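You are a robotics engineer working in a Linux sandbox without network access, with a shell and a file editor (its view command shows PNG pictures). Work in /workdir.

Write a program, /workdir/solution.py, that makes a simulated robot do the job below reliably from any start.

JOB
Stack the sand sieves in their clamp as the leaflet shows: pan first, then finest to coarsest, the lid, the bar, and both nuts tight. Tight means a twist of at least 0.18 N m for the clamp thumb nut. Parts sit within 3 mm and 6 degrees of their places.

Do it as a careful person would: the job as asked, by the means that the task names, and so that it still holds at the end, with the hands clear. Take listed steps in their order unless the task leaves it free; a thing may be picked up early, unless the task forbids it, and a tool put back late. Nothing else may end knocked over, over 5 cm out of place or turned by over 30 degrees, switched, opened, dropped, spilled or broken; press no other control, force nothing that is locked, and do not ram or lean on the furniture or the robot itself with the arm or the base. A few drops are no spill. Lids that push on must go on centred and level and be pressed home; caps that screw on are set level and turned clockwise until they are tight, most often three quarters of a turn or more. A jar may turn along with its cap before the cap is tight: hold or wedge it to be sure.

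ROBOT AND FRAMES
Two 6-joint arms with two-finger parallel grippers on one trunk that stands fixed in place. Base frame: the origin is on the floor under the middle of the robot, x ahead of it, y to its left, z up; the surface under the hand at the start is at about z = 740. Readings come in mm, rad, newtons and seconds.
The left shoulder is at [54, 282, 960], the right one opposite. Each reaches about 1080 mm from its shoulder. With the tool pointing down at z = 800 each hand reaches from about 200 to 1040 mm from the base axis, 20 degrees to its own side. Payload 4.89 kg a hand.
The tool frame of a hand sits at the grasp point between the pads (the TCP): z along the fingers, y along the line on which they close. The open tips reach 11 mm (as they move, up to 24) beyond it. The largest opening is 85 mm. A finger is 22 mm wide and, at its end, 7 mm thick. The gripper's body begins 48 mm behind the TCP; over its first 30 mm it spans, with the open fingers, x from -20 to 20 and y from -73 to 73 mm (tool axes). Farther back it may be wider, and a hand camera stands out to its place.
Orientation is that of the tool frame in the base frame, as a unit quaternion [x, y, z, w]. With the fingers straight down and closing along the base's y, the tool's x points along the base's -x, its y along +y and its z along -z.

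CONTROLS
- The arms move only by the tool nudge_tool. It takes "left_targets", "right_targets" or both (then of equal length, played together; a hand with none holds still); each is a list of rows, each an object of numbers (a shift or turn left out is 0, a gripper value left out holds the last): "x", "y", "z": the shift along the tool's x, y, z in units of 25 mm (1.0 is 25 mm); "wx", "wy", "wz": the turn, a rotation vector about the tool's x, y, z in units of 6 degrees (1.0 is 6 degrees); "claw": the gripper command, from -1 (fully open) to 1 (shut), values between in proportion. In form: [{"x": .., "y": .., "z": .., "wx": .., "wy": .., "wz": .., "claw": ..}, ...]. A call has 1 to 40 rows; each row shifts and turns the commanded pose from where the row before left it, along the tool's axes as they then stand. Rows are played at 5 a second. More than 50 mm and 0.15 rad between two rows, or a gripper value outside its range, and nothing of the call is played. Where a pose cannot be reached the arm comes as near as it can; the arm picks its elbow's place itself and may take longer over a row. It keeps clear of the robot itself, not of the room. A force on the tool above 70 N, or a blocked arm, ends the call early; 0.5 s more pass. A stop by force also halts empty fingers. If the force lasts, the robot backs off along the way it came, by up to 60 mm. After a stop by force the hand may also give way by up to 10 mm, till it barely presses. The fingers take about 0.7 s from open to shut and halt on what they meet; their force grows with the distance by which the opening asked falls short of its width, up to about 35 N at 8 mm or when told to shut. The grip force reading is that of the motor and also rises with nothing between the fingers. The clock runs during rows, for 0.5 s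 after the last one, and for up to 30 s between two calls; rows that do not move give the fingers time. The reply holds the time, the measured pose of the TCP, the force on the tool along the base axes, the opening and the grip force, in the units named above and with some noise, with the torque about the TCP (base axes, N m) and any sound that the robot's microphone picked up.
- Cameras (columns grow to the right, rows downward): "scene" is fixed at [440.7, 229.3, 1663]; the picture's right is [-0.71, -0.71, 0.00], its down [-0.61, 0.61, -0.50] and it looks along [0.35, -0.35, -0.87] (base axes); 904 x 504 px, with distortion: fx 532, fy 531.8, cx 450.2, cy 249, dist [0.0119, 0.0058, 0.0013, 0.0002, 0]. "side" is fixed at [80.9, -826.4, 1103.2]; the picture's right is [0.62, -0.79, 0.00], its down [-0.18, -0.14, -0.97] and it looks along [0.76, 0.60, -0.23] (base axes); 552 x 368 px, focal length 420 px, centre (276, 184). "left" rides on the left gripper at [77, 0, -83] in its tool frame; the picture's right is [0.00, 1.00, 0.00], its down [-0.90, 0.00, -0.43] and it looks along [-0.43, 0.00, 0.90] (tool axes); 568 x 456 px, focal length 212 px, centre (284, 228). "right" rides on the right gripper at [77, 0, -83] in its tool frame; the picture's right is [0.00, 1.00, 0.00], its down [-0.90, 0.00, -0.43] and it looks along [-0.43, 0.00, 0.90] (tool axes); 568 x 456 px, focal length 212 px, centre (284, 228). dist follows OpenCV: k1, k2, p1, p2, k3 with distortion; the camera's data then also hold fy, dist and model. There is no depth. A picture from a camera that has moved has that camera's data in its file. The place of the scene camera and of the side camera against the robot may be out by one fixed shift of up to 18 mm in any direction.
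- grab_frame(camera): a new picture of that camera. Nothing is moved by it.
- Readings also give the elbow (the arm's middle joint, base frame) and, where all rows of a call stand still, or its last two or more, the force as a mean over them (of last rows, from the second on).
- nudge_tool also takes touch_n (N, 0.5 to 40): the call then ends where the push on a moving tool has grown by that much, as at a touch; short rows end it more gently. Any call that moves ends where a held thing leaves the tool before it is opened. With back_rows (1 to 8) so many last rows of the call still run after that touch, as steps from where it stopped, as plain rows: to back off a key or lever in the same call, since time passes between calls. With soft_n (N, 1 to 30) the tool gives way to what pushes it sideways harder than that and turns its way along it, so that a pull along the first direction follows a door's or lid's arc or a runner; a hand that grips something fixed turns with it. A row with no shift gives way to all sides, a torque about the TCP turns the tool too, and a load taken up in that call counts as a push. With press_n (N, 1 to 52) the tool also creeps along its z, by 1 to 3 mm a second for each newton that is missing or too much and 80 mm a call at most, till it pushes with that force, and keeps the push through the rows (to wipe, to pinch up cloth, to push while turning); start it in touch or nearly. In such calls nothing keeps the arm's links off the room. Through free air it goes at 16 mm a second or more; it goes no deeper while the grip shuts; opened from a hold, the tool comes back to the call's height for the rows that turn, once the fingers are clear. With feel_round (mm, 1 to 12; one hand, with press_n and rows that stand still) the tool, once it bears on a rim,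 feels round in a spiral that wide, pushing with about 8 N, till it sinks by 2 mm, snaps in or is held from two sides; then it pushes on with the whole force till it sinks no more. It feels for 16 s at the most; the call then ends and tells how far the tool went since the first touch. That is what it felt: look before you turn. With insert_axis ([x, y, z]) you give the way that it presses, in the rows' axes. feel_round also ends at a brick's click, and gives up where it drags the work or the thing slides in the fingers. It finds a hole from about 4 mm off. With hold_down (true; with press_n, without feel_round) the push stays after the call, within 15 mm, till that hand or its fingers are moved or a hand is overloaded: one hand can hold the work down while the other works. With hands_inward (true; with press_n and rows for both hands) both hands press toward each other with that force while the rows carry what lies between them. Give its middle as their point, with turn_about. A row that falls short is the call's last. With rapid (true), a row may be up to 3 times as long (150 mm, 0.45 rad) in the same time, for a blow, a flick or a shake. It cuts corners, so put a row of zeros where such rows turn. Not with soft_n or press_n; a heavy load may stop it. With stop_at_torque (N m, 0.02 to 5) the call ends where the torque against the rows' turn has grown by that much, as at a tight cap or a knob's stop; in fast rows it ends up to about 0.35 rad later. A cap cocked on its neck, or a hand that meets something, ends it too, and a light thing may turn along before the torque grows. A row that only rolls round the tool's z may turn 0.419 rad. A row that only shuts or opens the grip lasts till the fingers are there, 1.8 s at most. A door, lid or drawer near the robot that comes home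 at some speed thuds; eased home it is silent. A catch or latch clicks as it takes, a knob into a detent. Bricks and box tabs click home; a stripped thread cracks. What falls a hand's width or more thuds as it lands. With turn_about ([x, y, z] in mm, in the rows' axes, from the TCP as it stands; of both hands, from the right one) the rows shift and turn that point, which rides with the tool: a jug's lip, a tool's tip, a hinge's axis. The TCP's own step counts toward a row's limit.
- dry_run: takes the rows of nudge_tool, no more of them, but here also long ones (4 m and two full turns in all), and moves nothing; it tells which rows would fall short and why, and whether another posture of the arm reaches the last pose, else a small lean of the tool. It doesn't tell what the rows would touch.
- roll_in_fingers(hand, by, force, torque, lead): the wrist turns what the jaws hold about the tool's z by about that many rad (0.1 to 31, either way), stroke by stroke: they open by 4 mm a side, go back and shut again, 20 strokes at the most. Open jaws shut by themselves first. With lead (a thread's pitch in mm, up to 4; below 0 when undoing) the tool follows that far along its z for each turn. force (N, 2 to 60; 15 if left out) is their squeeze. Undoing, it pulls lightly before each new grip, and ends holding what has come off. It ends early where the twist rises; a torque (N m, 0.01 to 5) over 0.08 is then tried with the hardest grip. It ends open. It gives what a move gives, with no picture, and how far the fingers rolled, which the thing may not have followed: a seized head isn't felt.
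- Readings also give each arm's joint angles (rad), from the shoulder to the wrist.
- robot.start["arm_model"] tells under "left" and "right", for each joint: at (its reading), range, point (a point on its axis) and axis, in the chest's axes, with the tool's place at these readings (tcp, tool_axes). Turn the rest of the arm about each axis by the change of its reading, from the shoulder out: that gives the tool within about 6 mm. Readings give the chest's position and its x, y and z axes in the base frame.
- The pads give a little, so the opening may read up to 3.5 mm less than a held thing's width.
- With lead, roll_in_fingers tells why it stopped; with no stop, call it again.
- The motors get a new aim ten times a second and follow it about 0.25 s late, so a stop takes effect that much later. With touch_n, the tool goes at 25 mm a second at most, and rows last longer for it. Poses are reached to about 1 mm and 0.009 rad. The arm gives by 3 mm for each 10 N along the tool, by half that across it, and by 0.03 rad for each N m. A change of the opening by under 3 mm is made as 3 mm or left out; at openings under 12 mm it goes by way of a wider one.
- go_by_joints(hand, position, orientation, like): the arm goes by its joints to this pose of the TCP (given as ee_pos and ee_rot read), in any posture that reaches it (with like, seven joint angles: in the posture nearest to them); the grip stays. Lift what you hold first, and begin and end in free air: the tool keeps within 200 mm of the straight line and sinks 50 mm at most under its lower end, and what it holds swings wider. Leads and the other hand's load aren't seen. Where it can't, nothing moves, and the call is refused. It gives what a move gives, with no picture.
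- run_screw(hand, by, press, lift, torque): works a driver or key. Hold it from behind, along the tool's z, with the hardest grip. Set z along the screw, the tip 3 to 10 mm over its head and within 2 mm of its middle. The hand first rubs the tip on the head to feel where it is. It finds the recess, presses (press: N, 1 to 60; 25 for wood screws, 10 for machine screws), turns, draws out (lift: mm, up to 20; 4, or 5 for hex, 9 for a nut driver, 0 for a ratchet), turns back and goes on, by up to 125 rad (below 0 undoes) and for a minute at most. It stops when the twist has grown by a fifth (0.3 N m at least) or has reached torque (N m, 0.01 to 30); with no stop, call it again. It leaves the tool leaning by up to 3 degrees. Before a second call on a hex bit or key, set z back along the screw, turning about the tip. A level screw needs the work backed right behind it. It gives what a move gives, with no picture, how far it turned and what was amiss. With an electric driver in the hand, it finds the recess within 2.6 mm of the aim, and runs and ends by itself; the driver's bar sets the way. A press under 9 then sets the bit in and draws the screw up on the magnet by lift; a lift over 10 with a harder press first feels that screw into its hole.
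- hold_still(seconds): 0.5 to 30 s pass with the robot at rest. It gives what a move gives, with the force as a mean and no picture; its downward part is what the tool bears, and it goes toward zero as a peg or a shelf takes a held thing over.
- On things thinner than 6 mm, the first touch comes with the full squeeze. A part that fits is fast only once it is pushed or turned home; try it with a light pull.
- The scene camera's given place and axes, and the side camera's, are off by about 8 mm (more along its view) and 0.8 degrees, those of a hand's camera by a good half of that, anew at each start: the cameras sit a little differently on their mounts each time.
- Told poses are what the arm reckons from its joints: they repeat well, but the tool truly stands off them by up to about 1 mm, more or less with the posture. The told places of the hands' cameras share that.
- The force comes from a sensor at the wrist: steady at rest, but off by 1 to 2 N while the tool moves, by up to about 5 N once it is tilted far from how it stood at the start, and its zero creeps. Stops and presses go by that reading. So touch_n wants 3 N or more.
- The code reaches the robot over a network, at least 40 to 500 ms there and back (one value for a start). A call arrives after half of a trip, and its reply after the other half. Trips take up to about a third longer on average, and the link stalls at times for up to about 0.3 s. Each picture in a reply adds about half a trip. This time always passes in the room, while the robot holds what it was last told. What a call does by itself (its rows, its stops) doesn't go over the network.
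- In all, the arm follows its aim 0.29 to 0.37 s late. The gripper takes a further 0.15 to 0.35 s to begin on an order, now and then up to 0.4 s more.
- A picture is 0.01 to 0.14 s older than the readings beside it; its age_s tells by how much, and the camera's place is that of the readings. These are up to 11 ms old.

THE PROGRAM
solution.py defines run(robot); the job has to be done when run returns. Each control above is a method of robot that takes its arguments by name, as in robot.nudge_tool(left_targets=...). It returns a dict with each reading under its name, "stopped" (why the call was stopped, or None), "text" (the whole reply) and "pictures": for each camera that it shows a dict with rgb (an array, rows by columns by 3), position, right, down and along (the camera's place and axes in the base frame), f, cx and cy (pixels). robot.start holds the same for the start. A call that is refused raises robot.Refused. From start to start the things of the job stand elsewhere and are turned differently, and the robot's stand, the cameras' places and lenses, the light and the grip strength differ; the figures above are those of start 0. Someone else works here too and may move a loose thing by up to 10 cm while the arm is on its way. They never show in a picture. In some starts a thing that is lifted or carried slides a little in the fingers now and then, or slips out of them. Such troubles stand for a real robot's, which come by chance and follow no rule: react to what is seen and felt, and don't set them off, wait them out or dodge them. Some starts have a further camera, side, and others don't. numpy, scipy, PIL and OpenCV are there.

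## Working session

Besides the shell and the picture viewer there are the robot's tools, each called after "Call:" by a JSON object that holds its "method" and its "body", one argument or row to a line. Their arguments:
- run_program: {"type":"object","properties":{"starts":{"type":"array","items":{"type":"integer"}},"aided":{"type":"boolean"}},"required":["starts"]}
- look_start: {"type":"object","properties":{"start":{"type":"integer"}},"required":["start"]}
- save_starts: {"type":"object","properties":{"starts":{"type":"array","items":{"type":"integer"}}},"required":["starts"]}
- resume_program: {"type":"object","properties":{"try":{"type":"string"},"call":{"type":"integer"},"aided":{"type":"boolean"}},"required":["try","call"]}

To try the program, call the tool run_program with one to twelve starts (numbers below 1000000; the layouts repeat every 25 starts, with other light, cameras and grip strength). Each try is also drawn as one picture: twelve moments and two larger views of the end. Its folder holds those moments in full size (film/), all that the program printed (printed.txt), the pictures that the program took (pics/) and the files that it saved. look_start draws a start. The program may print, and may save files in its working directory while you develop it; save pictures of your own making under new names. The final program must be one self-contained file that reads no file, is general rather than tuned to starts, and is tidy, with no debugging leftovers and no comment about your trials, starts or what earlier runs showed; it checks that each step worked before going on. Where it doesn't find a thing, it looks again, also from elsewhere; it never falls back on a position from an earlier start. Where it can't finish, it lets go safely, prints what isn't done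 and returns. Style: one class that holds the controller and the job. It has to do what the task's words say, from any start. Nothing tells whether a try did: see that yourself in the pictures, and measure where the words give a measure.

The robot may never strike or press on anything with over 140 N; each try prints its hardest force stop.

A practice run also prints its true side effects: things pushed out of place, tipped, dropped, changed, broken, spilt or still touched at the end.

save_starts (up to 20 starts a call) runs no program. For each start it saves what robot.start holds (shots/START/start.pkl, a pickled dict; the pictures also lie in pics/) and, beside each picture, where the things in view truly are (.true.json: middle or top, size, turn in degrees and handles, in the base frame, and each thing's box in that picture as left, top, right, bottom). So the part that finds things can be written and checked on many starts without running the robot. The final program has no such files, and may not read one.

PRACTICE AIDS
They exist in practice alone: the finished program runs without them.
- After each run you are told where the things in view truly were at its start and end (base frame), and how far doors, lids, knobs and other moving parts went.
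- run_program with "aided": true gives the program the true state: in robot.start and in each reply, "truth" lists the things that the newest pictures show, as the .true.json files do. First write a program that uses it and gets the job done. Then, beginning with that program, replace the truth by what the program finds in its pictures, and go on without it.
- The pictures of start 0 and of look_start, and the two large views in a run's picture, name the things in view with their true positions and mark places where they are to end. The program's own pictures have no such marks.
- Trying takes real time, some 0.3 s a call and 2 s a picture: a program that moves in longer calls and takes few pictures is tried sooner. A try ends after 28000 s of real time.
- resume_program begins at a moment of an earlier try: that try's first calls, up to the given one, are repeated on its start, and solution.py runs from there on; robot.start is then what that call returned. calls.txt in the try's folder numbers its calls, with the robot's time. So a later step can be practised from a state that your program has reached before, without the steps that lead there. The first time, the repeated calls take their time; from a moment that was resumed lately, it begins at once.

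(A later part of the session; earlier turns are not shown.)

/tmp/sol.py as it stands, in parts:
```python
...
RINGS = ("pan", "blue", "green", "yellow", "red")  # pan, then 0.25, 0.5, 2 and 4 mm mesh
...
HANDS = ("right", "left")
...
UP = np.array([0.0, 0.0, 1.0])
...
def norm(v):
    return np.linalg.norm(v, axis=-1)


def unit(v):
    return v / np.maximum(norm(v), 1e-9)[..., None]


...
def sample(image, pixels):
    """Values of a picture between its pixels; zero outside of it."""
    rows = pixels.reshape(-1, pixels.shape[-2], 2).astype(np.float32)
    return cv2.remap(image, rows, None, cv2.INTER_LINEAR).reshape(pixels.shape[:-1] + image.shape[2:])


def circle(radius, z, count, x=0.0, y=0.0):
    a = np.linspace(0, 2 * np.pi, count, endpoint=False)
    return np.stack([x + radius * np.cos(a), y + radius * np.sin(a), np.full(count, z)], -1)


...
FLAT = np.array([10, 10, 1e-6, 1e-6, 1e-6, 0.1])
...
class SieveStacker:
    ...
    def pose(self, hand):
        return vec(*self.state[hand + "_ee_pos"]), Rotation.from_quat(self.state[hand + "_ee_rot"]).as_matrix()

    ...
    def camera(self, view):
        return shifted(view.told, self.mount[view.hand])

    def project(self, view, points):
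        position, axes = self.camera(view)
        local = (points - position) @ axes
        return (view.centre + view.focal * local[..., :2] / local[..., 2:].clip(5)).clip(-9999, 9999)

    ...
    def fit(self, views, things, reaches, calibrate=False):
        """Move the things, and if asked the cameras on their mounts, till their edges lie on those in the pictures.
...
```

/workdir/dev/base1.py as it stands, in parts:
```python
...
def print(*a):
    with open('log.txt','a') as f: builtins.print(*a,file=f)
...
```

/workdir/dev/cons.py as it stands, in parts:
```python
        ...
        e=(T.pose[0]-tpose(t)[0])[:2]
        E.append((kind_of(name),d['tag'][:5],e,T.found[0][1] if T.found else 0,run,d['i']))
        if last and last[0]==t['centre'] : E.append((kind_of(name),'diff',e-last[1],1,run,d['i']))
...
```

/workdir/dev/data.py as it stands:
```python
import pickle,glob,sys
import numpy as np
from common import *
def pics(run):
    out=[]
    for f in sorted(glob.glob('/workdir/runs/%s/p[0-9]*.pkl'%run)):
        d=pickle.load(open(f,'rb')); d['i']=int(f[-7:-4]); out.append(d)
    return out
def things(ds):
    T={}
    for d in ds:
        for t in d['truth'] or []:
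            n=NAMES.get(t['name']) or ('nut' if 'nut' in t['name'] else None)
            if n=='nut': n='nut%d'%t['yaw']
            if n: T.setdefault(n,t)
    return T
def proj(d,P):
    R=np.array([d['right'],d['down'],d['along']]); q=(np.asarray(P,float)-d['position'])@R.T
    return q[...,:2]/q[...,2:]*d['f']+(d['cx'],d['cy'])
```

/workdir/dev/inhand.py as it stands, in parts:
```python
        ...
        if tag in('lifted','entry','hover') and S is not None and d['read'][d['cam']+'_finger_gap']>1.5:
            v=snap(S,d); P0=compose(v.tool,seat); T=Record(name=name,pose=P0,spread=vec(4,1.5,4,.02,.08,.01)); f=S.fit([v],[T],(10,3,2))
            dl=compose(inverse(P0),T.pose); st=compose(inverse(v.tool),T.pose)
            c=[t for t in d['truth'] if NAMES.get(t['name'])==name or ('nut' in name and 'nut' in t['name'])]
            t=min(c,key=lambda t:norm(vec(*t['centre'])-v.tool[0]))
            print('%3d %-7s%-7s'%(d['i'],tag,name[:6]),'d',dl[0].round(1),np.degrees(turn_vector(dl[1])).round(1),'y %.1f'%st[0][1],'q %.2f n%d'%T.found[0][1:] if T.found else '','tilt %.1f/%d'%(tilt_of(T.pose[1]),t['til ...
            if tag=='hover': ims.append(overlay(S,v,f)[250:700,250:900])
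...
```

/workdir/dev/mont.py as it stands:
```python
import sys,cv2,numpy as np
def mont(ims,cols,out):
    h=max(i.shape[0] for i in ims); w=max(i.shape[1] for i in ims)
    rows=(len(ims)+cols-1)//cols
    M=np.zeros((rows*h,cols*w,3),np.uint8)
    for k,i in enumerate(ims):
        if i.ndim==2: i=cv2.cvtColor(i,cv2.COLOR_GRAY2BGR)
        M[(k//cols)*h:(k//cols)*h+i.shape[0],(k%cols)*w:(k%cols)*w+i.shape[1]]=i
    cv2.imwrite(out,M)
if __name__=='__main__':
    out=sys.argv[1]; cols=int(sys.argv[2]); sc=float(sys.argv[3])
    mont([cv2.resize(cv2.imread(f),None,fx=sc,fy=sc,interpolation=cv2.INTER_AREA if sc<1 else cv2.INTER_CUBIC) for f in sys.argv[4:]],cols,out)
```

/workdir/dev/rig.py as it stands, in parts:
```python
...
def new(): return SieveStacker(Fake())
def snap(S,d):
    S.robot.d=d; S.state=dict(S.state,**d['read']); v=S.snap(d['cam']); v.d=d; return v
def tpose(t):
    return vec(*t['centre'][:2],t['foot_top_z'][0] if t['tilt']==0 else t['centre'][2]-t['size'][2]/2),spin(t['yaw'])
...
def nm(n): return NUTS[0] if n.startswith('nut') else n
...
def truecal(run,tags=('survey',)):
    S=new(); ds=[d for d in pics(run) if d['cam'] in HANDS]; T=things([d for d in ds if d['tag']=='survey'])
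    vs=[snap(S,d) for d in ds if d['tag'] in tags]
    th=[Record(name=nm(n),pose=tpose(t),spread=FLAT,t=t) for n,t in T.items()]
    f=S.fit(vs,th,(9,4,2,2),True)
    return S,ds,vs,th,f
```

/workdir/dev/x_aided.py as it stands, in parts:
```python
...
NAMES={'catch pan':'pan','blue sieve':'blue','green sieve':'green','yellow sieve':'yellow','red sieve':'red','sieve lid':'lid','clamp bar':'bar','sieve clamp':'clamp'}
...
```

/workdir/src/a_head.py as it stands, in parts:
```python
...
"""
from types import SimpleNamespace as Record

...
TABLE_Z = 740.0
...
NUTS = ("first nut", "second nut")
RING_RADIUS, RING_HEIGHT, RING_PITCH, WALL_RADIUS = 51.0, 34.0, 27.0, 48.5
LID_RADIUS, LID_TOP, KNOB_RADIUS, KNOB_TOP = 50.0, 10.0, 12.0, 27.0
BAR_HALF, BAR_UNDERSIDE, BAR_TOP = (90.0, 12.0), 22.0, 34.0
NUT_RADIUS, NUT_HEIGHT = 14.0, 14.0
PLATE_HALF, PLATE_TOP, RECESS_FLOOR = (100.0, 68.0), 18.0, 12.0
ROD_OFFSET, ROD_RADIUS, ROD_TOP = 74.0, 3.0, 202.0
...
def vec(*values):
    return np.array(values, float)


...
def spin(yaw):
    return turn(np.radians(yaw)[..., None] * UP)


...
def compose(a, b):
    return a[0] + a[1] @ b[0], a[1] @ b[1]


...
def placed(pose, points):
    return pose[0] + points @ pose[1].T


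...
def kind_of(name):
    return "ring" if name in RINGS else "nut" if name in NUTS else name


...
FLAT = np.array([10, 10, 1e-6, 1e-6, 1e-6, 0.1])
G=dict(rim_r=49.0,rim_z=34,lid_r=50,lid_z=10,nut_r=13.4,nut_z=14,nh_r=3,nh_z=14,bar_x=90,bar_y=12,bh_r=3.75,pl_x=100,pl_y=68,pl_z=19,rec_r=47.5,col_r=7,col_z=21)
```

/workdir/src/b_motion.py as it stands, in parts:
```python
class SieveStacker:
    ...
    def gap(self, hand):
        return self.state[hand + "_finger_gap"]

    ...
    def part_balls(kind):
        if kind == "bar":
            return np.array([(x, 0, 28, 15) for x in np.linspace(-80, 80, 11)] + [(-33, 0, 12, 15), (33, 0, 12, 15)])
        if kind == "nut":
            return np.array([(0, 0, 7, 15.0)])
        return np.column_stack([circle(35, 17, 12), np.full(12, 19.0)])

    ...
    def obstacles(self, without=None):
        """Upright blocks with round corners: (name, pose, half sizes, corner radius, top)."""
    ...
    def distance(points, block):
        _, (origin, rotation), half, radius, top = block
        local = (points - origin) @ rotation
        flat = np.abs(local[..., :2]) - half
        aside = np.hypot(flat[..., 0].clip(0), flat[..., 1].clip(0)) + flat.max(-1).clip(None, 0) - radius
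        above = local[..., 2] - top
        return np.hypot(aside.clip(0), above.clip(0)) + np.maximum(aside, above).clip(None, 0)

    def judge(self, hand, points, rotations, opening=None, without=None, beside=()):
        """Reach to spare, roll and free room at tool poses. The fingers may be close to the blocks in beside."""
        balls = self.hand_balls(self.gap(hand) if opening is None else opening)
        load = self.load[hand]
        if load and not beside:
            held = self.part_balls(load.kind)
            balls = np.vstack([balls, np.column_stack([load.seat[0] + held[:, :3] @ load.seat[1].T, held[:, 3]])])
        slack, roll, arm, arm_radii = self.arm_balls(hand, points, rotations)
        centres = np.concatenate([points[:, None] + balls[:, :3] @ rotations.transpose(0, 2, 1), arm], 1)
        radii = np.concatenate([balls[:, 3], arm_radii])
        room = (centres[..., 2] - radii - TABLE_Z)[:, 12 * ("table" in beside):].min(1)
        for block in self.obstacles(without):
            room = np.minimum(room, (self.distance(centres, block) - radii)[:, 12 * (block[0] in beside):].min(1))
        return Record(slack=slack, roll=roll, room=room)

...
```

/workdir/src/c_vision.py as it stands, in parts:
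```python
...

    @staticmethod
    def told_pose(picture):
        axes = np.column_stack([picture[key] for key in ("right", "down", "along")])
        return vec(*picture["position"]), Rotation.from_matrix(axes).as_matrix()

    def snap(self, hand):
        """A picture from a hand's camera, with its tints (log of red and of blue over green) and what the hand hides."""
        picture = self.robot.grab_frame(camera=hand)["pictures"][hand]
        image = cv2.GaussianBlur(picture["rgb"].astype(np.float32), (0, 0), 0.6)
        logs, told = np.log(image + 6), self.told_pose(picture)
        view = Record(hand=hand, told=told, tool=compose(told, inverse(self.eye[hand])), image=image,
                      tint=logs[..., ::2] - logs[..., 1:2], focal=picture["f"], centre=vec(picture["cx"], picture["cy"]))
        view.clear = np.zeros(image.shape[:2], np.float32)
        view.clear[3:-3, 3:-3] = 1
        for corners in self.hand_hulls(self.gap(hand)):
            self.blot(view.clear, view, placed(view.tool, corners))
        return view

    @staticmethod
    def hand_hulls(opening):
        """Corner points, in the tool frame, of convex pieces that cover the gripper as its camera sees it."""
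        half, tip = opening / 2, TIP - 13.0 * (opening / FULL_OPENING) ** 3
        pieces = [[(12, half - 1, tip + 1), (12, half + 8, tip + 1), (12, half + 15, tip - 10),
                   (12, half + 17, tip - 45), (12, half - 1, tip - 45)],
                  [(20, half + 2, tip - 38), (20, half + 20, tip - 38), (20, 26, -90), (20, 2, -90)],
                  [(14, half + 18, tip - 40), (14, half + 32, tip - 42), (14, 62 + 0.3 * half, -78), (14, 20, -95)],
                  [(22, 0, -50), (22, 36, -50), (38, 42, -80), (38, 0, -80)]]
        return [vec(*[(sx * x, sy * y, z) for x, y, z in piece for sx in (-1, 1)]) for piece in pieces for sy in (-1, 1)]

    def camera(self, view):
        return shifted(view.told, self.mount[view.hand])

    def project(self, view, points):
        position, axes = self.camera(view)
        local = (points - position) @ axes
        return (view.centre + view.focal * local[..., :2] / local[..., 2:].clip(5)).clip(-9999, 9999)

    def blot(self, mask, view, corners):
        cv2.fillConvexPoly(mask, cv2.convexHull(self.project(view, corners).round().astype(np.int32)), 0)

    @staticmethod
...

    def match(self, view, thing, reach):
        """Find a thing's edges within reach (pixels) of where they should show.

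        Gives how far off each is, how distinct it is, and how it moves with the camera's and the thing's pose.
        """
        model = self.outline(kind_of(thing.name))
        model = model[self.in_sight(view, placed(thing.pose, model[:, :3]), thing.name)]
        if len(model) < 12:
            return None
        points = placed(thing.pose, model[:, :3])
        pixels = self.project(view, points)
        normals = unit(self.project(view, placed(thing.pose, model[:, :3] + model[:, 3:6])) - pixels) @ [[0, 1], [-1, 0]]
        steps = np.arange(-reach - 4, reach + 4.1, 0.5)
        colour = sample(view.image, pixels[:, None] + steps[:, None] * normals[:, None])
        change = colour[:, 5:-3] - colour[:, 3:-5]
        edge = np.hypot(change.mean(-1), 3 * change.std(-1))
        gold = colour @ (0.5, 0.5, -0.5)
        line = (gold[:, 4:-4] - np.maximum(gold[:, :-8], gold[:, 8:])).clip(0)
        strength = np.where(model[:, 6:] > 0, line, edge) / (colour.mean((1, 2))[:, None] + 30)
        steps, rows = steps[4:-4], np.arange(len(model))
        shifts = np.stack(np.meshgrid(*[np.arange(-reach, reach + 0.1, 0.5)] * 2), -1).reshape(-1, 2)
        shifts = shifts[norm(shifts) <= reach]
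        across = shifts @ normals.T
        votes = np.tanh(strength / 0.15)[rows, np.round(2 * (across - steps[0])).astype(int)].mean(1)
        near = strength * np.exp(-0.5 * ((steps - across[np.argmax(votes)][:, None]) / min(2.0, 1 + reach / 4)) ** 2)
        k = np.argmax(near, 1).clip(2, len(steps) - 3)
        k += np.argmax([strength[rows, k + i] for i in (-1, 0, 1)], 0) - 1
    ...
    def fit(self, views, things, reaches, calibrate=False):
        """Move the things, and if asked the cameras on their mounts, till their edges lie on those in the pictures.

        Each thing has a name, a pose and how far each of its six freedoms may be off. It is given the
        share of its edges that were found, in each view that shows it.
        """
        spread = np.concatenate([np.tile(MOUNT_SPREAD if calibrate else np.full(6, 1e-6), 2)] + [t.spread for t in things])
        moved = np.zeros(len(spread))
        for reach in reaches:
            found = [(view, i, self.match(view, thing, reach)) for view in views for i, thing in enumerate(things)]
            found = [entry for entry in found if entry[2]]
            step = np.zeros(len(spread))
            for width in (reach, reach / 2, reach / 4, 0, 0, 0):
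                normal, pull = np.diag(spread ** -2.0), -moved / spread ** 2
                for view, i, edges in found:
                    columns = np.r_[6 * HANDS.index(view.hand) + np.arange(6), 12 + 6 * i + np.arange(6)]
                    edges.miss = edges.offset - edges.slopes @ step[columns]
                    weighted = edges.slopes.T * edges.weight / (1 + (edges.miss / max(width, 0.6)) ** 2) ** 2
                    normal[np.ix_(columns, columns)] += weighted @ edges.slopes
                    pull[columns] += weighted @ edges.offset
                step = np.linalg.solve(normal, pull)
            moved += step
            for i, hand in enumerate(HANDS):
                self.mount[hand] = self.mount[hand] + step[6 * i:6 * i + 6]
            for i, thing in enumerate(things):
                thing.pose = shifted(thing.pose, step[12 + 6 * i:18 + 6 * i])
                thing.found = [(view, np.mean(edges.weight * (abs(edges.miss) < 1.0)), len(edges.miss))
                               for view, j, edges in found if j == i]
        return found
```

View /workdir/pics/m.png

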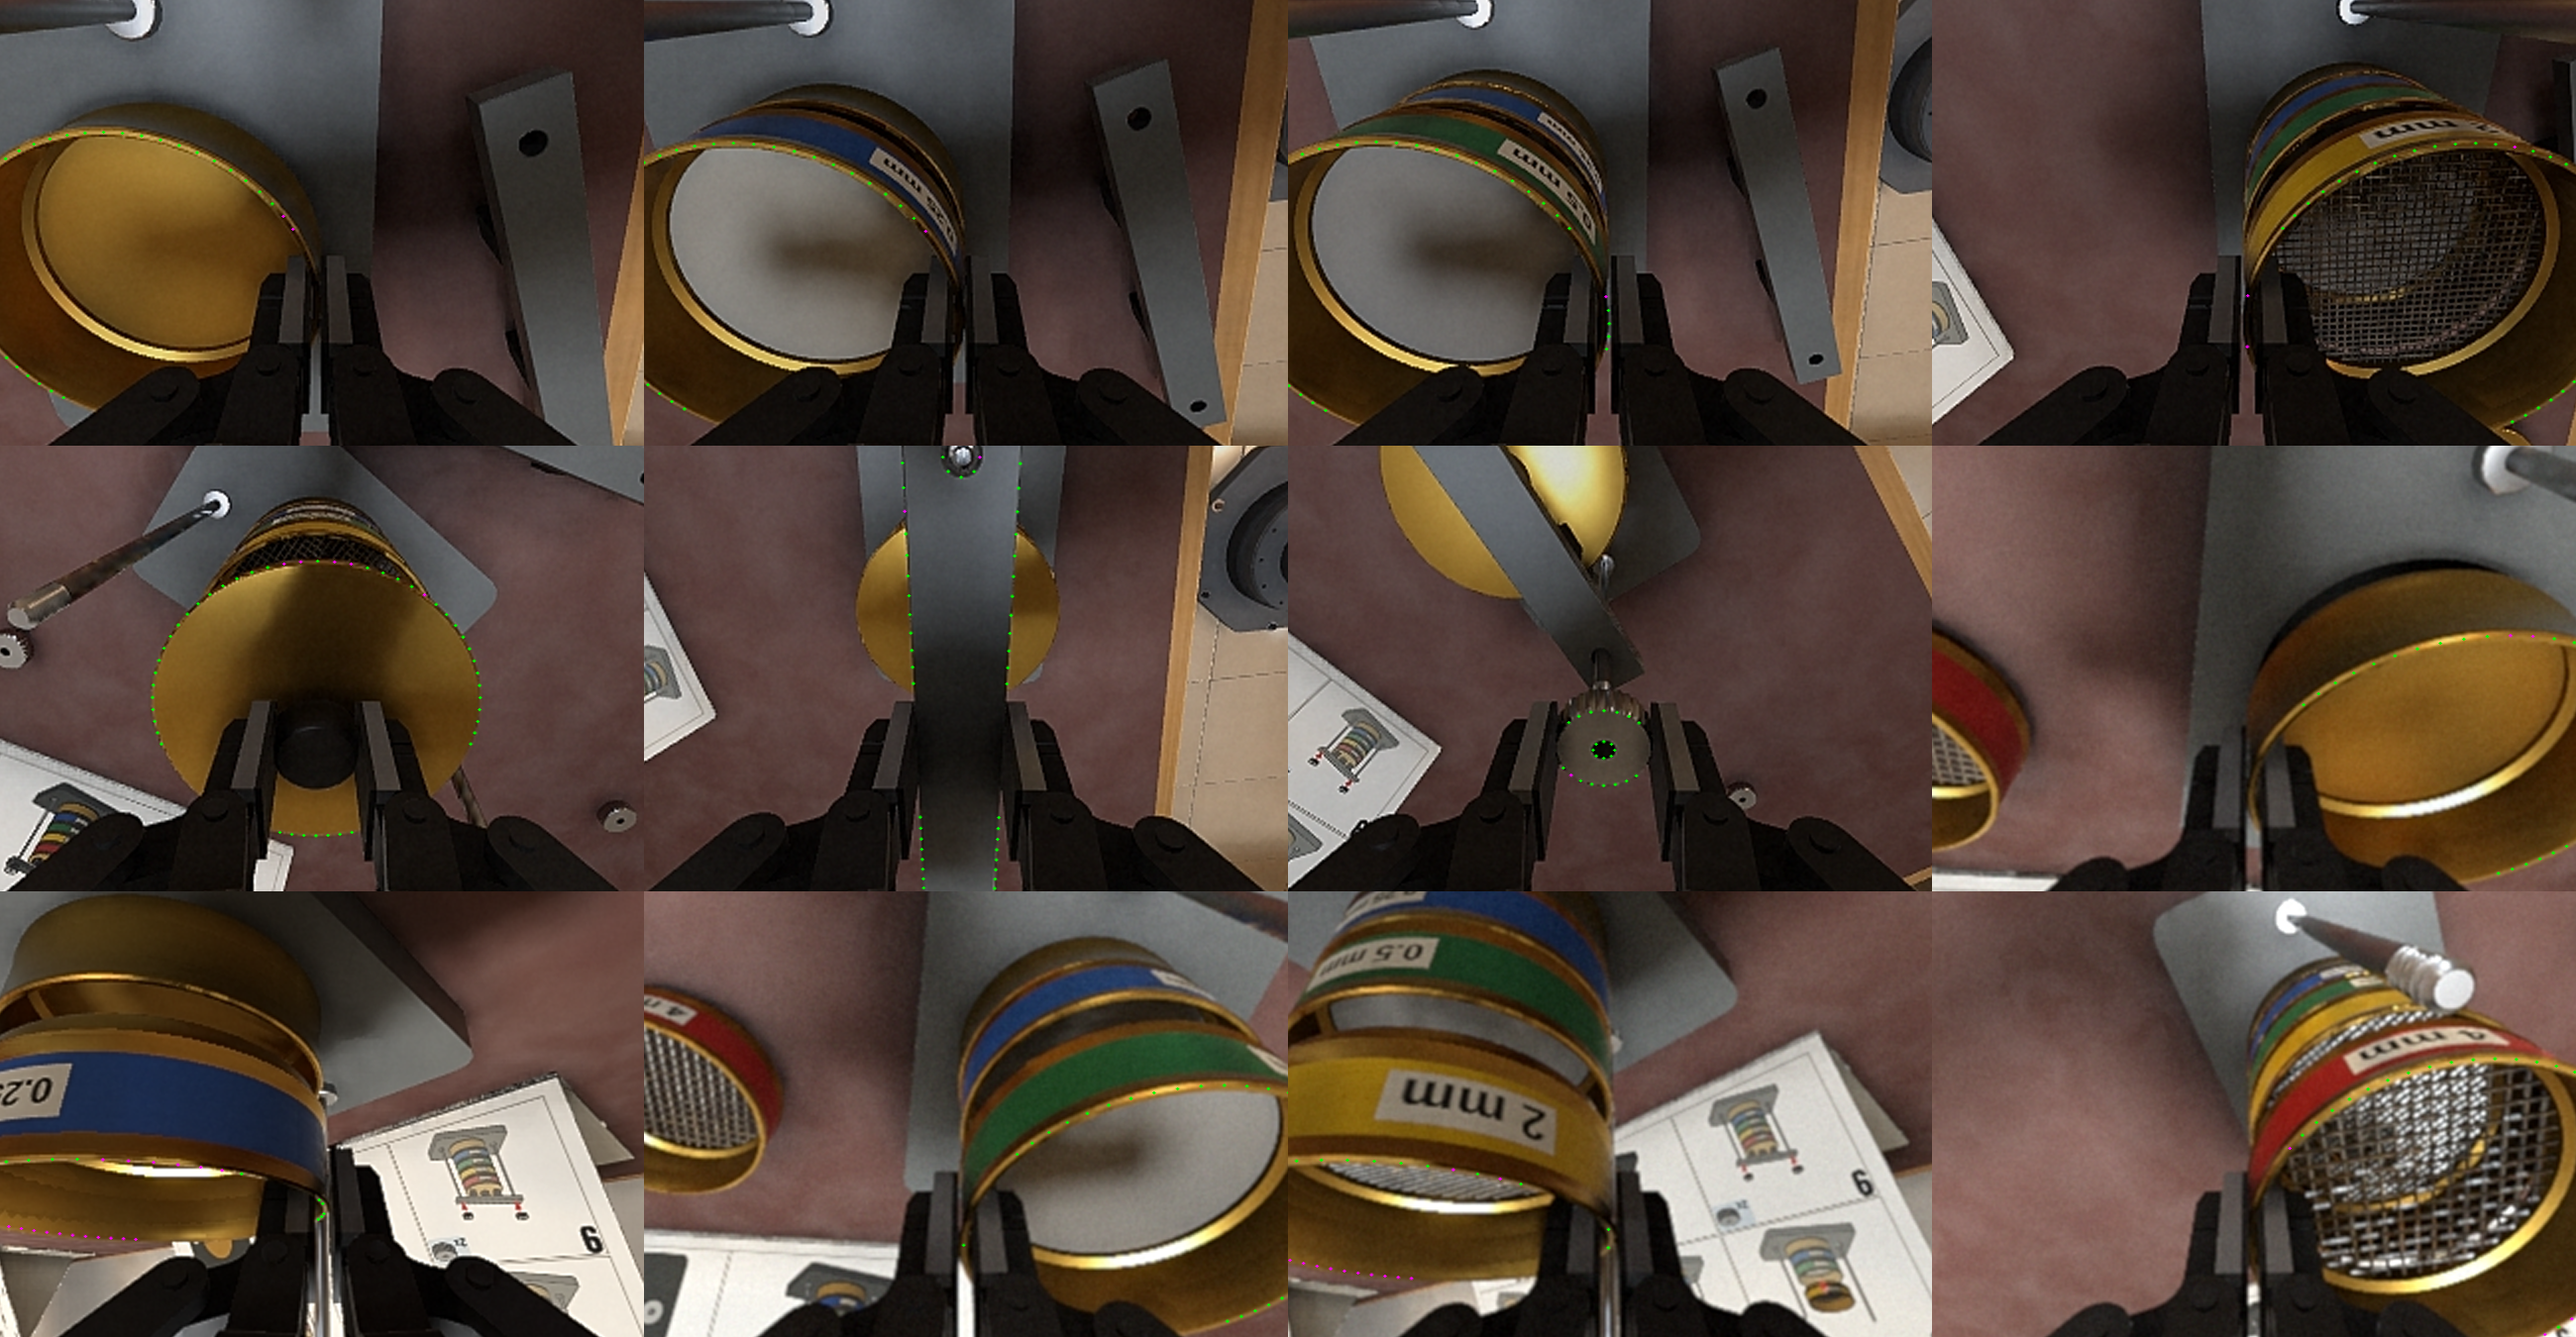

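```bash
cd /workdir/dev && python3 - <<'E'
from rig import *
zs=np.arange(0,36,.5); prof={n:[] for n in RINGS}; feats={}
for s in range(50,60):
    S,ds,vs,th,f=truecal('017_start%d'%s)
    T0=things([d for d in ds if d['tag']=='survey'])
    for h in HANDS:
        pts=np.random.rand(3000,3)*(330,950,0)+(680,-700,740); v=[x for x in vs if x.hand==h]
        S.table_tint[h]=np.median(np.vstack([sample(x.tint,S.project(x,pts))[sample(x.clear,S.project(x,pts))>.9] for x in v]),0)
    for t in th:
        if t.name not in RINGS+('lid',): continue
        B=[];Fl=[];K=[]
        for v in vs:
            c=circle(1,0,72); P=t.pose[0]+c*50.3+UP*19; face=(unit(S.camera(v)[0]-P)*c).sum(1)
            ok=(face>.3)&(sample(v.clear,S.project(v,P))>.9)
            if ok.any():
                B+=list(sample(v.tint,S.project(v,P[ok]))-S.table_tint[v.hand])
                if t.name!='lid' and norm(S.camera(v)[0]-t.pose[0])<450: prof[t.name]+=list(sample(v.tint,S.project(v,(t.pose[0]+c[ok]*50.3)[:,None]+zs[:,None]*UP))-S.table_tint[v.hand])
            for L,P in((Fl,t.pose[0]+circle(24,10,24)),(K,t.pose[0]+circle(6,27,8))):
                ok=sample(v.clear,S.project(v,P))>.9
                if ok.any(): L+=list(np.column_stack([sample(v.tint,S.project(v,P[ok]))-S.table_tint[v.hand],sample(v.image,S.project(v,P[ok]))[:,1]]))
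        feats.setdefault(t.name,[]).append(np.r_[np.median(B,0),len(B),np.median(Fl,0),np.median(K,0)])
for n,F in feats.items(): print(n,'band a b n | floor a b G | knob a b G\n',np.array(F).min(0),'\n',np.array(F).max(0))
for n in('green','red'): p=np.median(prof[n],0); print(n,' '.join('%g:%.1f'%(z,a) for z,a in zip(zs[::2],p[::2,0])))
E
```

```text
pan band a b n | floor a b G | knob a b G
 [  0.31  -0.9   67.    -0.19  -0.69 142.29  -0.25  -0.71 137.14] 
 [  0.37  -0.8  110.    -0.02  -0.59 219.55  -0.04  -0.53 232.03]
blue band a b n | floor a b G | knob a b G
 [ -0.64   0.47  83.    -0.25  -0.08 101.58  -0.25  -0.08  99.94] 
 [ -0.3    0.59 185.    -0.19  -0.01 176.19  -0.19  -0.01 174.12]
green band a b n | floor a b G | knob a b G
 [ -0.89  -0.49  84.    -0.26   0.01 103.57  -0.26   0.   101.92] 
 [ -0.41  -0.4  113.    -0.24   0.03 141.8   -0.24   0.03 152.26]
yellow band a b n | floor a b G | knob a b G
 [-0.02 -1.56 23.   -0.28 -0.13 26.54 -0.28 -0.16 23.82] 
 [  0.03  -0.8  191.    -0.09   0.06 110.86  -0.1    0.06 117.37]
red band a b n | floor a b G | knob a b G
 [  0.85  -0.19 101.    -0.29  -0.03  38.71  -0.28  -0.03  38.41] 
 [  1.    -0.11 212.    -0.11   0.05 110.63  -0.13   0.05 112.21]
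lid band a b n | floor a b G | knob a b G
 [-0.18 -0.83 27.   -0.15 -0.84 69.05 -0.27  0.01 31.58] 
 [  0.05  -0.52 187.     0.05  -0.52 193.36  -0.16   0.08  77.14]
green 0:-0.0 1:0.0 2:0.0 3:0.0 4:0.0 5:0.0 6:0.1 7:0.1 8:0.1 9:0.0 10:-0.0 11:-0.1 12:-0.1 13:-0.2 14:-0.3 15:-0.3 16:-0.4 17:-0.4 18:-0.5 19:-0.5 20:-0.6 21:-0.6 22:-0.6 23:-0.6 24:-0.6 25:-0.6 26:-0.5 27:-0.5 28:-0.4 29:-0.4 30:-0.3 31:-0.2 32:-0.2 33:-0.2 34:-0.2 35:-0.2
red 0:-0.0 1:-0.0 2:-0.0 3:-0.0 4:-0.0 5:0.0 6:0.1 7:0.1 8:0.2 9:0.3 10:0.3 11:0.4 12:0.5 13:0.6 14:0.7 15:0.7 16:0.8 17:0.8 18:0.8 19:0.9 20:0.9 21:0.9 22:0.9 23:0.9 24:0.9 25:0.9 26:0.9 27:0.8 28:0.8 29:0.7 30:0.6 31:0.5 32:0.3 33:0.2 34:0.1 35:0.0
```

```bash
cd /workdir/dev && python3 - <<'E'
from rig import *
zs=np.arange(-2,38,.25); prof={n:[] for n in RINGS}
for run in ['010_start7','009_start7','017_start55','017_start56','017_start57']:
    S,ds,vs,th,f=truecal(run)
    for d in ds:
        if not d['tag'].startswith('pre'): continue
        v=snap(S,d)
        for t in d['truth']:
            n=NAMES.get(t['name'])
            if n not in RINGS or t['centre'][2]>760: continue
            T=Record(name=n,pose=tpose(t),spread=FLAT); S.fit([v],[T],(5,2))
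            if not T.found or T.found[0][1]<.7 or norm(S.camera(v)[0]-T.pose[0])>260: continue
            c=circle(1,0,72); P=T.pose[0]+c*50.3+UP*19; face=(unit(S.camera(v)[0]-P)*c).sum(1)
            ok=(face>.5)&(sample(v.clear,S.project(v,P))>.9)
            if ok.any(): prof[n]+=list(sample(v.image,S.project(v,(T.pose[0]+c[ok]*50.3)[:,None]+zs[:,None]*UP)))
for n in RINGS:
    if not prof[n]: continue
    p=np.median(prof[n],0); g=norm(np.gradient(p,axis=0)); k=[i for i in range(3,len(g)-3) if g[i]==g[i-3:i+4].max() and g[i]>.8]
    print(n,len(prof[n]),[(float(zs[i]),round(float(g[i]),1)) for i in k])
E
```

```text
blue 4 [(2.5, 0.9), (7.5, 3.3), (13.5, 5.3), (31.0, 7.7), (33.75, 23.8), (36.0, 5.1)]
green 99 [(0.5, 1.5), (4.75, 2.8), (7.25, 4.8), (13.25, 4.1), (15.25, 2.5), (16.5, 0.9), (18.25, 1.2), (27.75, 2.9), (30.0, 4.8), (33.75, 21.4)]
yellow 51 [(-1.0, 1.1), (0.0, 1.1), (3.0, 2.7), (5.0, 4.1), (7.75, 5.4), (13.5, 8.9), (16.25, 2.3), (18.25, 1.7), (20.5, 0.9), (22.5, 1.1), (24.0, 2.5), (26.0, 0.8), (27.75, 2.3), (30.75, 12.6), (34.25, 19.9), (36.0, 10.2)]
```

```bash
cd /workdir && python3 - <<'E'
s=open('src/c_vision.py').read()
s=s.replace('''        for corners in self.hand_hulls(self.gap(hand)):
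            self.blot(view.clear, view, placed(view.tool, corners))
        return view
''','''        for corners in self.hand_hulls(self.gap(hand)):
            self.blot(view.clear, view, placed(view.tool, corners))
        view.beyond, load = view.clear.copy(), self.load[hand]
        if load:
            top = self.outline(load.name)[:, :3] * (1.06, 1.06, 1)
            self.blot(view.beyond, view, placed(compose(view.tool, load.seat), np.vstack([top, top * (1, 1, 0)])))
        return view
''')
a=s.index('    @staticmethod\n    def outline'); b=s.index('    def match(')
s=s[:a]+'''    @staticmethod
    @cache
    def outline(name):
        """A thing's edges, as rows of a point, the way the edge runs there, and its sort."""
        def arc(radius, z, count, x=0.0, sort=STEP):
            return np.column_stack([circle(radius, z, count, x), np.cross(UP, circle(1, 0, count)), np.full(count, sort)])

        def frame(half, z, corner, pitch):
            return np.array([[*spin(90.0 * quarter) @ (out, s, z), *spin(90.0 * quarter)[:, 1], STEP]
                             for quarter, (out, along) in enumerate((half, half[::-1]) * 2)
                             for s in np.linspace(corner - along, along - corner, int(2 * along / pitch) + 2)])

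        ends = (-ROD_OFFSET, ROD_OFFSET)
        if name in RINGS:
            walls = [(G['w_r'], G['w_z'])] + [(G['b_r'], G['b_z'])] * (name != "pan")
            edges = [arc(G['rim_r'], G['rim_z'], 72, sort=GLINT)] + [arc(*wall, 48, sort=WALL) for wall in walls]
        elif name == "lid":
            edges = [arc(G['lid_r'], G['lid_z'], 72)]
        elif name == "bar":
            edges = [frame((G['bar_x'],G['bar_y']), BAR_TOP, 3, 5)] + [arc(G['bh_r'], BAR_TOP, 8, x) for x in ends]
        elif name in NUTS:
            edges = [arc(G['nut_r'], G['nut_z'], 24), arc(G['nh_r'], G['nh_z'], 8)]
        else:
            edges = [frame((G['pl_x'],G['pl_y']), G['pl_z'], 14, 6), arc(G['rec_r'], G['pl_z'], 36)]
            edges += [arc(G['col_r'], G['col_z'], 8, x) for x in ends]
        return np.vstack(edges)

    def in_sight(self, view, thing):
        """Those of a thing's edge points that the picture shows."""
        model = self.outline(thing.name)
        points, load = placed(thing.pose, model[:, :3]), self.load[view.hand]
        back = unit(self.camera(view)[0] - points)
        facing = (back * (np.cross(model[:, 3:6], UP) @ thing.pose[1].T)).sum(1)
        seen = sample(view.clear if load and load.name == thing.name else view.beyond, self.project(view, points)) > 0.99
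        seen &= (model[:, 6] != WALL) | (facing * view.focal / norm(self.camera(view)[0] - points) > 0.45)
        rays = points[:, None] + back[:, None] * np.arange(4.0, 200, 6)[:, None]
        for block in self.obstacles(thing.name):
            if block[0] not in ("plate", "rod") and norm((block[1][0] - thing.pose[0])[:2]) < 250 and seen.any():
                seen[seen] = self.distance(rays[seen], block).min(1) > -1
        return model[seen]

'''+s[b:]
s=s.replace('''        model = self.outline(kind_of(thing.name))
        model = model[self.in_sight(view, placed(thing.pose, model[:, :3]), thing.name)]
''','''        model = self.in_sight(view, thing)
''').replace("model[:, 6:] > 0","model[:, 6:] == GLINT")
s+='''
    # ------------------------------------------------------------------ finding things

    def tints(self, view, points):
        """The tints at these points against the table's own, and whether the points are near and in the clear."""
        pixels = self.project(view, points)
        seen = (sample(view.beyond, pixels) > 0.99) & (norm(points - view.told[0]) < 640)
        return sample(view.tint, pixels) - self.table_tint.get(view.hand, 0), seen

    def overhead(self, views, height):
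        """For each cell at a height over the table: how many views show it, as bare table, and as grey."""
        counts = np.zeros((3, *CELLS.shape[:2]), np.float32)
        for view in views:
            tint, seen = self.tints(view, CELLS + height * UP)
            counts += [seen, seen & (norm(tint) < 0.16), seen & (norm(tint - GREY) < 0.16)]
        return counts

    def likeness(self, views, kind):
        """How well a kind of thing fills its outline at each cell, with bare table round it; and its best yaw there."""
        half, radius, height, depth = SHAPES[kind]
        seen, bare, grey = self.overhead(views, height)
        size = int((np.hypot(*half) + radius + 18) / CELL)
        patch = np.stack(np.meshgrid(*[CELL * np.arange(-size, size + 1)] * 2, 0, indexing="ij"), -1)[:, :, 0]

        def share(counts, kernel):
            kernel = (kernel / kernel.sum()).astype(np.float32)
            hits, total = (cv2.filter2D(c, -1, kernel, borderType=cv2.BORDER_CONSTANT) for c in (counts, seen))
            return hits / np.maximum(total, 0.6)

        yaws, scores = np.arange(0.0, 180, 5 if half[0] else 180), []
        for yaw in yaws:
            out = self.distance(patch, (kind, (np.zeros(3), spin(yaw)), half, radius, np.inf))
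            inside = share(seen - bare if kind == "ring" else grey, (out > -depth) & (out < -2))
            scores.append(inside * share(bare, (out > 5) & (out < 16)))
        return np.max(scores, 0), yaws[np.argmax(scores, 0)]

    def identify(self, views, origin):
        """Tell pan, sieves and lid apart by the tints of wall, floor and middle."""
        found = [[], [], []]
        for view in views:
            wall = circle(RING_RADIUS - 1, 21, 72)
            facing = (unit(self.camera(view)[0] - origin - wall) * circle(1, 0, 72)).sum(1)
            for tints, points, good in zip(found, (wall, circle(24, 10, 24), circle(6, KNOB_TOP, 8)), (facing > 0.3, True, True)):
                tint, seen = self.tints(view, origin + points)
                tints += list(tint[seen & good])
        if min(map(len, found)) < 6:
            return None
        wall, floor, middle = (np.median(tints, 0) for tints in found)
        misses = {name: norm(vec(*wall, floor[1], middle[1]) - tints) for name, tints in TINTS.items()}
        name = min(misses, key=misses.get)
        return name if misses[name] < 0.7 else None

    def detect(self, views, calibrate=False):
        """Find the clamp and the parts that lie on the table, as far as the views show them; the surest first."""
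        things, vacant = [], np.ones(CELLS.shape[:2], bool)
        for kind, count in (("clamp", 1), ("ring", 7), ("bar", 2), ("nut", 4)):
            score, yaws = self.likeness(views, kind)
            for _ in range(count):
                cell = np.unravel_index(np.argmax(score * vacant), score.shape)
                if score[cell] * vacant[cell] < 0.3:
                    break
                pose = (CELLS[cell], spin(yaws[cell]))
                name = {"ring": "pan", "nut": NUTS[0]}.get(kind, kind)
                things.append(Record(name=self.identify(views, pose[0]) if kind == "ring" else name, pose=pose, spread=FLAT, score=score[cell]))
                vacant &= self.distance(CELLS, (kind, pose, *SHAPES[kind][:2], np.inf)) > 12
                score *= norm(CELLS - pose[0]) > (80 if kind == "ring" else 25)
        things = [thing for thing in things if thing.name]
        self.fit(views, things, (9, 5, 2, 2), calibrate)
        return sorted(things, key=lambda thing: -thing.share)
'''
s=s.replace('''                thing.found = [(view, np.mean(edges.weight * (abs(edges.miss) < 1.0)), len(edges.miss))
                               for view, j, edges in found if j == i]
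''','''                hits = np.concatenate([[0.0]] + [e.weight * (abs(e.miss) < 1.0) for _, j, e in found if j == i])
                thing.share, thing.hits = hits.mean(), hits.sum()
''')
open('src/c_vision.py','w').write(s)
s=open('src/a_head.py').read()
s=s.replace('from types import','from functools import cache\nfrom types import')
s=s.replace('col_z=21)','col_z=21.3,w_r=50,w_z=7.3,b_r=50.3,b_z=13.4)')
s+='''STEP, GLINT, WALL = range(3)
CELL = 4.0
CELLS = np.stack(np.meshgrid(np.arange(480, 1280, CELL), np.arange(-960, 520, CELL), TABLE_Z, indexing="ij"), -1)[:, :, 0]
GREY = (-0.31, 0.07)
SHAPES = {"clamp": (PLATE_HALF, 0, PLATE_TOP, 18), "ring": ((0, 0), RING_RADIUS - 1, 20, 16), "bar": (BAR_HALF, 0, BAR_TOP, 99),
          "nut": ((0, 0), NUT_RADIUS, NUT_HEIGHT, 99)}
TINTS = {"pan": (0.34, -0.85, -0.64, -0.62), "blue": (-0.5, 0.5, -0.04, -0.04), "green": (-0.65, -0.45, 0.02, 0.02),
         "yellow": (0.0, -1.15, -0.03, -0.03), "red": (0.9, -0.15, 0.0, 0.0), "lid": (-0.05, -0.65, -0.68, 0.04)}

'''
s=s.replace("(100.0, 68.0), 18.0, 12.0","(100.0, 68.0), 19.0, 12.0")
open('src/a_head.py','w').write(s)
s=open('src/b_motion.py').read()
s=s.replace("held = self.part_balls(load.kind)","held = self.part_balls(kind_of(load.name))")
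open('src/b_motion.py','w').write(s)
E
cd dev && cat >> rig.py <<'E'
def learn(S,vs):
    for h in HANDS:
        got=[S.tints(v,CELLS[50:130,60:320]) for v in vs if v.hand==h]
        S.table_tint[h]=np.median(np.vstack([t[s] for t,s in got]),0)
E
cat > det.py <<'E'
from rig import *
for run in sys.argv[1:]:
    S=new(); ds=[d for d in pics(run) if d['tag']=='survey']; T=things(ds); vs=[snap(S,d) for d in ds]
    t0=time.time(); learn(S,vs); th=S.detect(vs,True); o=''
    for t in th:
        e=min([norm((t.pose[0]-tpose(x)[0])[:2]) for n,x in T.items() if nm(n)==t.name])
        o+=' %s%s %.2f/%.2f'%(t.name[:3],'' if e<2.6 else '!!%.0f'%e,t.score,t.share)
    print(run[4:],'%.1fs'%(time.time()-t0),len(th),o)
E
python3 det.py 017_start5{0..9} 016_start4 010_start3 010_start7 009_start0
```

```text
start50 1.7s 14  lid 0.85/1.00 fir 0.88/0.98 fir 0.63/0.96 bar 0.82/0.93 cla 0.92/0.86 red 0.67/0.81 gre 0.77/0.81 yel 0.68/0.74 pan 0.78/0.62 blu 0.71/0.47 bar!!108 0.44/0.38 fir!!137 0.48/0.36 fir!!268 0.46/0.28 blu!!249 0.46/0.02
start51 1.6s 13  fir 0.93/0.99 lid 0.84/0.98 fir 0.69/0.97 bar 0.93/0.93 gre 0.79/0.92 cla 0.91/0.86 yel 0.70/0.84 red 0.74/0.82 pan 0.75/0.66 blu 0.69/0.45 bar!!1085 0.88/0.42 fir!!455 0.51/0.29 fir!!266 0.50/0.27
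start52 1.7s 14  fir 0.87/0.99 lid 0.92/0.98 fir 0.71/0.97 bar 0.70/0.96 gre 0.81/0.93 cla 0.93/0.87 red 0.56/0.79 yel 0.68/0.69 pan 0.81/0.61 blu 0.59/0.40 fir!!219 0.41/0.30 fir!!408 0.44/0.28 bar!!365 0.46/0.19 blu!!620 0.44/0.05
start53 1.6s 13  lid 0.94/0.98 fir 0.87/0.96 fir 0.88/0.96 bar 0.79/0.94 red 0.59/0.91 yel 0.75/0.84 cla 0.94/0.83 gre 0.70/0.71 pan 0.69/0.53 blu 0.77/0.47 fir!!120 0.40/0.35 bar!!356 0.51/0.34 fir!!165 0.51/0.23
start54 1.6s 13  bar 0.93/0.97 lid 0.82/0.96 fir 0.53/0.95 fir 0.85/0.93 cla 0.91/0.87 red 0.74/0.87 gre 0.80/0.87 yel 0.63/0.82 pan 0.67/0.62 blu 0.79/0.59 bar!!414 0.47/0.39 fir!!208 0.50/0.31 fir!!221 0.47/0.27
start55 1.6s 14  fir 0.96/0.99 lid 0.95/0.99 fir 0.86/0.97 bar 0.98/0.97 gre 0.70/0.85 cla 0.96/0.85 red 0.64/0.73 blu 0.75/0.65 pan 0.76/0.59 yel 0.61/0.54 fir!!395 0.46/0.31 fir!!455 0.52/0.29 bar!!384 0.52/0.29 lid!!705 0.55/0.20
start56 1.6s 14  lid 0.91/0.99 fir 0.86/0.99 bar 0.85/0.99 fir 0.86/0.96 cla 0.85/0.90 red 0.59/0.89 gre 0.71/0.88 yel 0.75/0.81 pan 0.74/0.71 blu 0.76/0.50 fir!!434 0.42/0.29 bar!!448 0.46/0.24 fir!!431 0.34/0.16 blu!!237 0.49/0.07
start57 1.6s 14  lid 0.92/0.99 fir 0.84/0.99 bar 0.75/0.97 fir 0.75/0.96 gre 0.74/0.91 cla 0.89/0.87 red 0.59/0.85 yel 0.66/0.74 pan 0.74/0.69 blu 0.59/0.41 bar!!341 0.49/0.35 fir!!330 0.35/0.33 fir!!325 0.34/0.28 blu!!522 0.44/0.05
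start58 1.6s 13  fir 0.92/0.99 bar 0.96/0.97 fir 0.80/0.97 lid 0.96/0.94 red 0.76/0.92 cla 0.93/0.86 yel!!810 0.80/0.84 yel 0.70/0.82 pan 0.77/0.63 blu 0.71/0.44 fir!!269 0.51/0.31 bar!!401 0.48/0.28 fir!!250 0.39/0.27
start59 1.6s 12  fir 0.70/0.98 bar 0.75/0.98 fir 0.76/0.98 lid 0.79/0.97 cla 0.80/0.90 red 0.65/0.86 gre 0.68/0.83 pan 0.62/0.62 blu 0.75/0.48 fir!!320 0.36/0.28 fir!!303 0.40/0.28 bar!!503 0.47/0.21
start4 1.4s 14  lid 0.68/0.99 fir 0.79/0.99 bar 0.87/0.98 fir 0.73/0.97 gre 0.77/0.94 red 0.69/0.88 cla 0.84/0.87 yel 0.65/0.74 pan 0.83/0.62 blu 0.74/0.48 fir!!207 0.43/0.28 bar!!419 0.47/0.27 fir!!264 0.41/0.11 blu!!406 0.49/0.06
start3 1.5s 14  fir 0.91/0.99 lid 0.90/0.99 fir 0.75/0.97 bar 0.85/0.95 gre 0.82/0.91 red 0.61/0.90 cla 0.96/0.89 yel 0.77/0.74 pan 0.81/0.63 blu 0.75/0.44 bar!!358 0.51/0.39 fir!!130 0.41/0.29 fir!!454 0.38/0.23 blu!!506 0.44/0.07
start7 1.4s 12  lid 0.96/0.99 bar 0.85/0.96 fir 0.90/0.94 gre 0.74/0.92 fir 0.97/0.91 cla 0.95/0.84 red 0.56/0.81 pan 0.75/0.66 yel 0.74/0.54 fir!!200 0.56/0.33 fir!!221 0.49/0.25 bar!!423 0.55/0.25
start0 1.5s 14  fir 0.98/0.99 fir 0.57/0.97 lid 0.93/0.96 bar 0.91/0.95 red 0.62/0.89 cla 0.96/0.89 gre 0.65/0.77 yel 0.67/0.76 pan 0.82/0.68 blu 0.67/0.43 fir!!231 0.48/0.33 fir!!139 0.44/0.32 bar!!107 0.49/0.31 blu!!389 0.48/0.04
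```

```bash
cd /workdir && python3 - <<'E'
s=open('src/c_vision.py').read()
s=s.replace('''        gold = colour @ (0.5, 0.5, -0.5)
        line = (gold[:, 4:-4] - np.maximum(gold[:, :-8], gold[:, 8:])).clip(0)
''','''        gold = colour @ vec(*G['mix']).T
        line = (gold[:, 4:-4] - np.maximum(gold[:, :-8], gold[:, 8:])).max(-1).clip(0)
''')
s=s.replace('''        things = [thing for thing in things if thing.name]
        self.fit(views, things, (9, 5, 2, 2), calibrate)
        return sorted(things, key=lambda thing: -thing.share)
''','''        for reaches in ((9, 5, 2), (4, 2, 2)):
            for thing in things:
                if thing.kind == "ring":
                    thing.name = self.identify(views, thing.pose[0])
            things = [thing for thing in things if thing.name]
            self.fit(views, things, reaches, calibrate)
        return sorted(things, key=lambda thing: -thing.share)
''').replace('''                name = {"ring": "pan", "nut": NUTS[0]}.get(kind, kind)
                things.append(Record(name=self.identify(views, pose[0]) if kind == "ring" else name, pose=pose, spread=FLAT, score=score[cell]))
''','''                things.append(Record(kind=kind, name=NUTS[0] if kind == "nut" else kind, pose=pose, spread=FLAT, score=score[cell]))
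''')
open('src/c_vision.py','w').write(s)
s=open('src/a_head.py').read()
s=s.replace('b_z=13.4)','b_z=13.4,mix=[(.5,.5,-.5),(.5,.5,-1)])')
open('src/a_head.py','w').write(s)
s=open('dev/cons.py').read().replace("T.found[0][1] if T.found else 0","T.share")
open('dev/cons.py','w').write(s)
s=open('dev/inhand.py').read().replace("'q %.2f n%d'%T.found[0][1:] if T.found else ''","'q %.2f n%d'%(T.share,T.hits)").replace("v=snap(S,d); P0=compose(v.tool,seat)","S.load[d['cam']]=Record(name=name,seat=seat); v=snap(S,d); P0=compose(v.tool,seat)").replace("            dl=compose","            S.load[d['cam']]=None; dl=compose")
open('dev/inhand.py','w').write(s)
E
cd dev; python3 - <<'E'
from rig import *
for mix in ([(.5,.5,-.5)],[(.5,.5,-.75)],[(.5,.5,-1)],[(.5,.5,-.5),(.5,.5,-1)],[(.5,.5,-.2),(.6,.6,-1.2)]):
    G['mix']=mix; Q=[];E=[]
    for s in range(50,60):
        S,ds,vs,th,f=truecal('017_start%d'%s)
        e=np.array([(t.pose[0]-tpose(t.t)[0])[:2] for t in th]); r=np.array([t.name in RINGS for t in th]); e-=e[~r].mean(0)
        Q.append([t.share for n in RINGS for t in th if t.name==n]); E+=list(norm(e[r]))
    print(mix,np.mean(Q,0),np.min(Q,0),'err %.2f max %.2f'%(np.sqrt(np.mean(np.square(E))),max(E)))
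E
```

```text
[(0.5, 0.5, -0.5)] [0.63 0.49 0.86 0.76 0.84] [0.53 0.4  0.74 0.54 0.73] err 0.64 max 1.88
[(0.5, 0.5, -0.75)] [0.51 0.41 0.82 0.69 0.79] [0.4  0.33 0.73 0.46 0.64] err 0.69 max 1.71
[(0.5, 0.5, -1)] [0.22 0.37 0.63 0.51 0.55] [0.11 0.3  0.51 0.33 0.33] err 1.17 max 2.56
[(0.5, 0.5, -0.5), (0.5, 0.5, -1)] [0.63 0.64 0.87 0.77 0.86] [0.53 0.56 0.74 0.58 0.74] err 0.60 max 1.22
[(0.5, 0.5, -0.2), (0.6, 0.6, -1.2)] [0.66 0.75 0.83 0.79 0.82] [0.58 0.69 0.68 0.62 0.7 ] err 0.64 max 1.28
```

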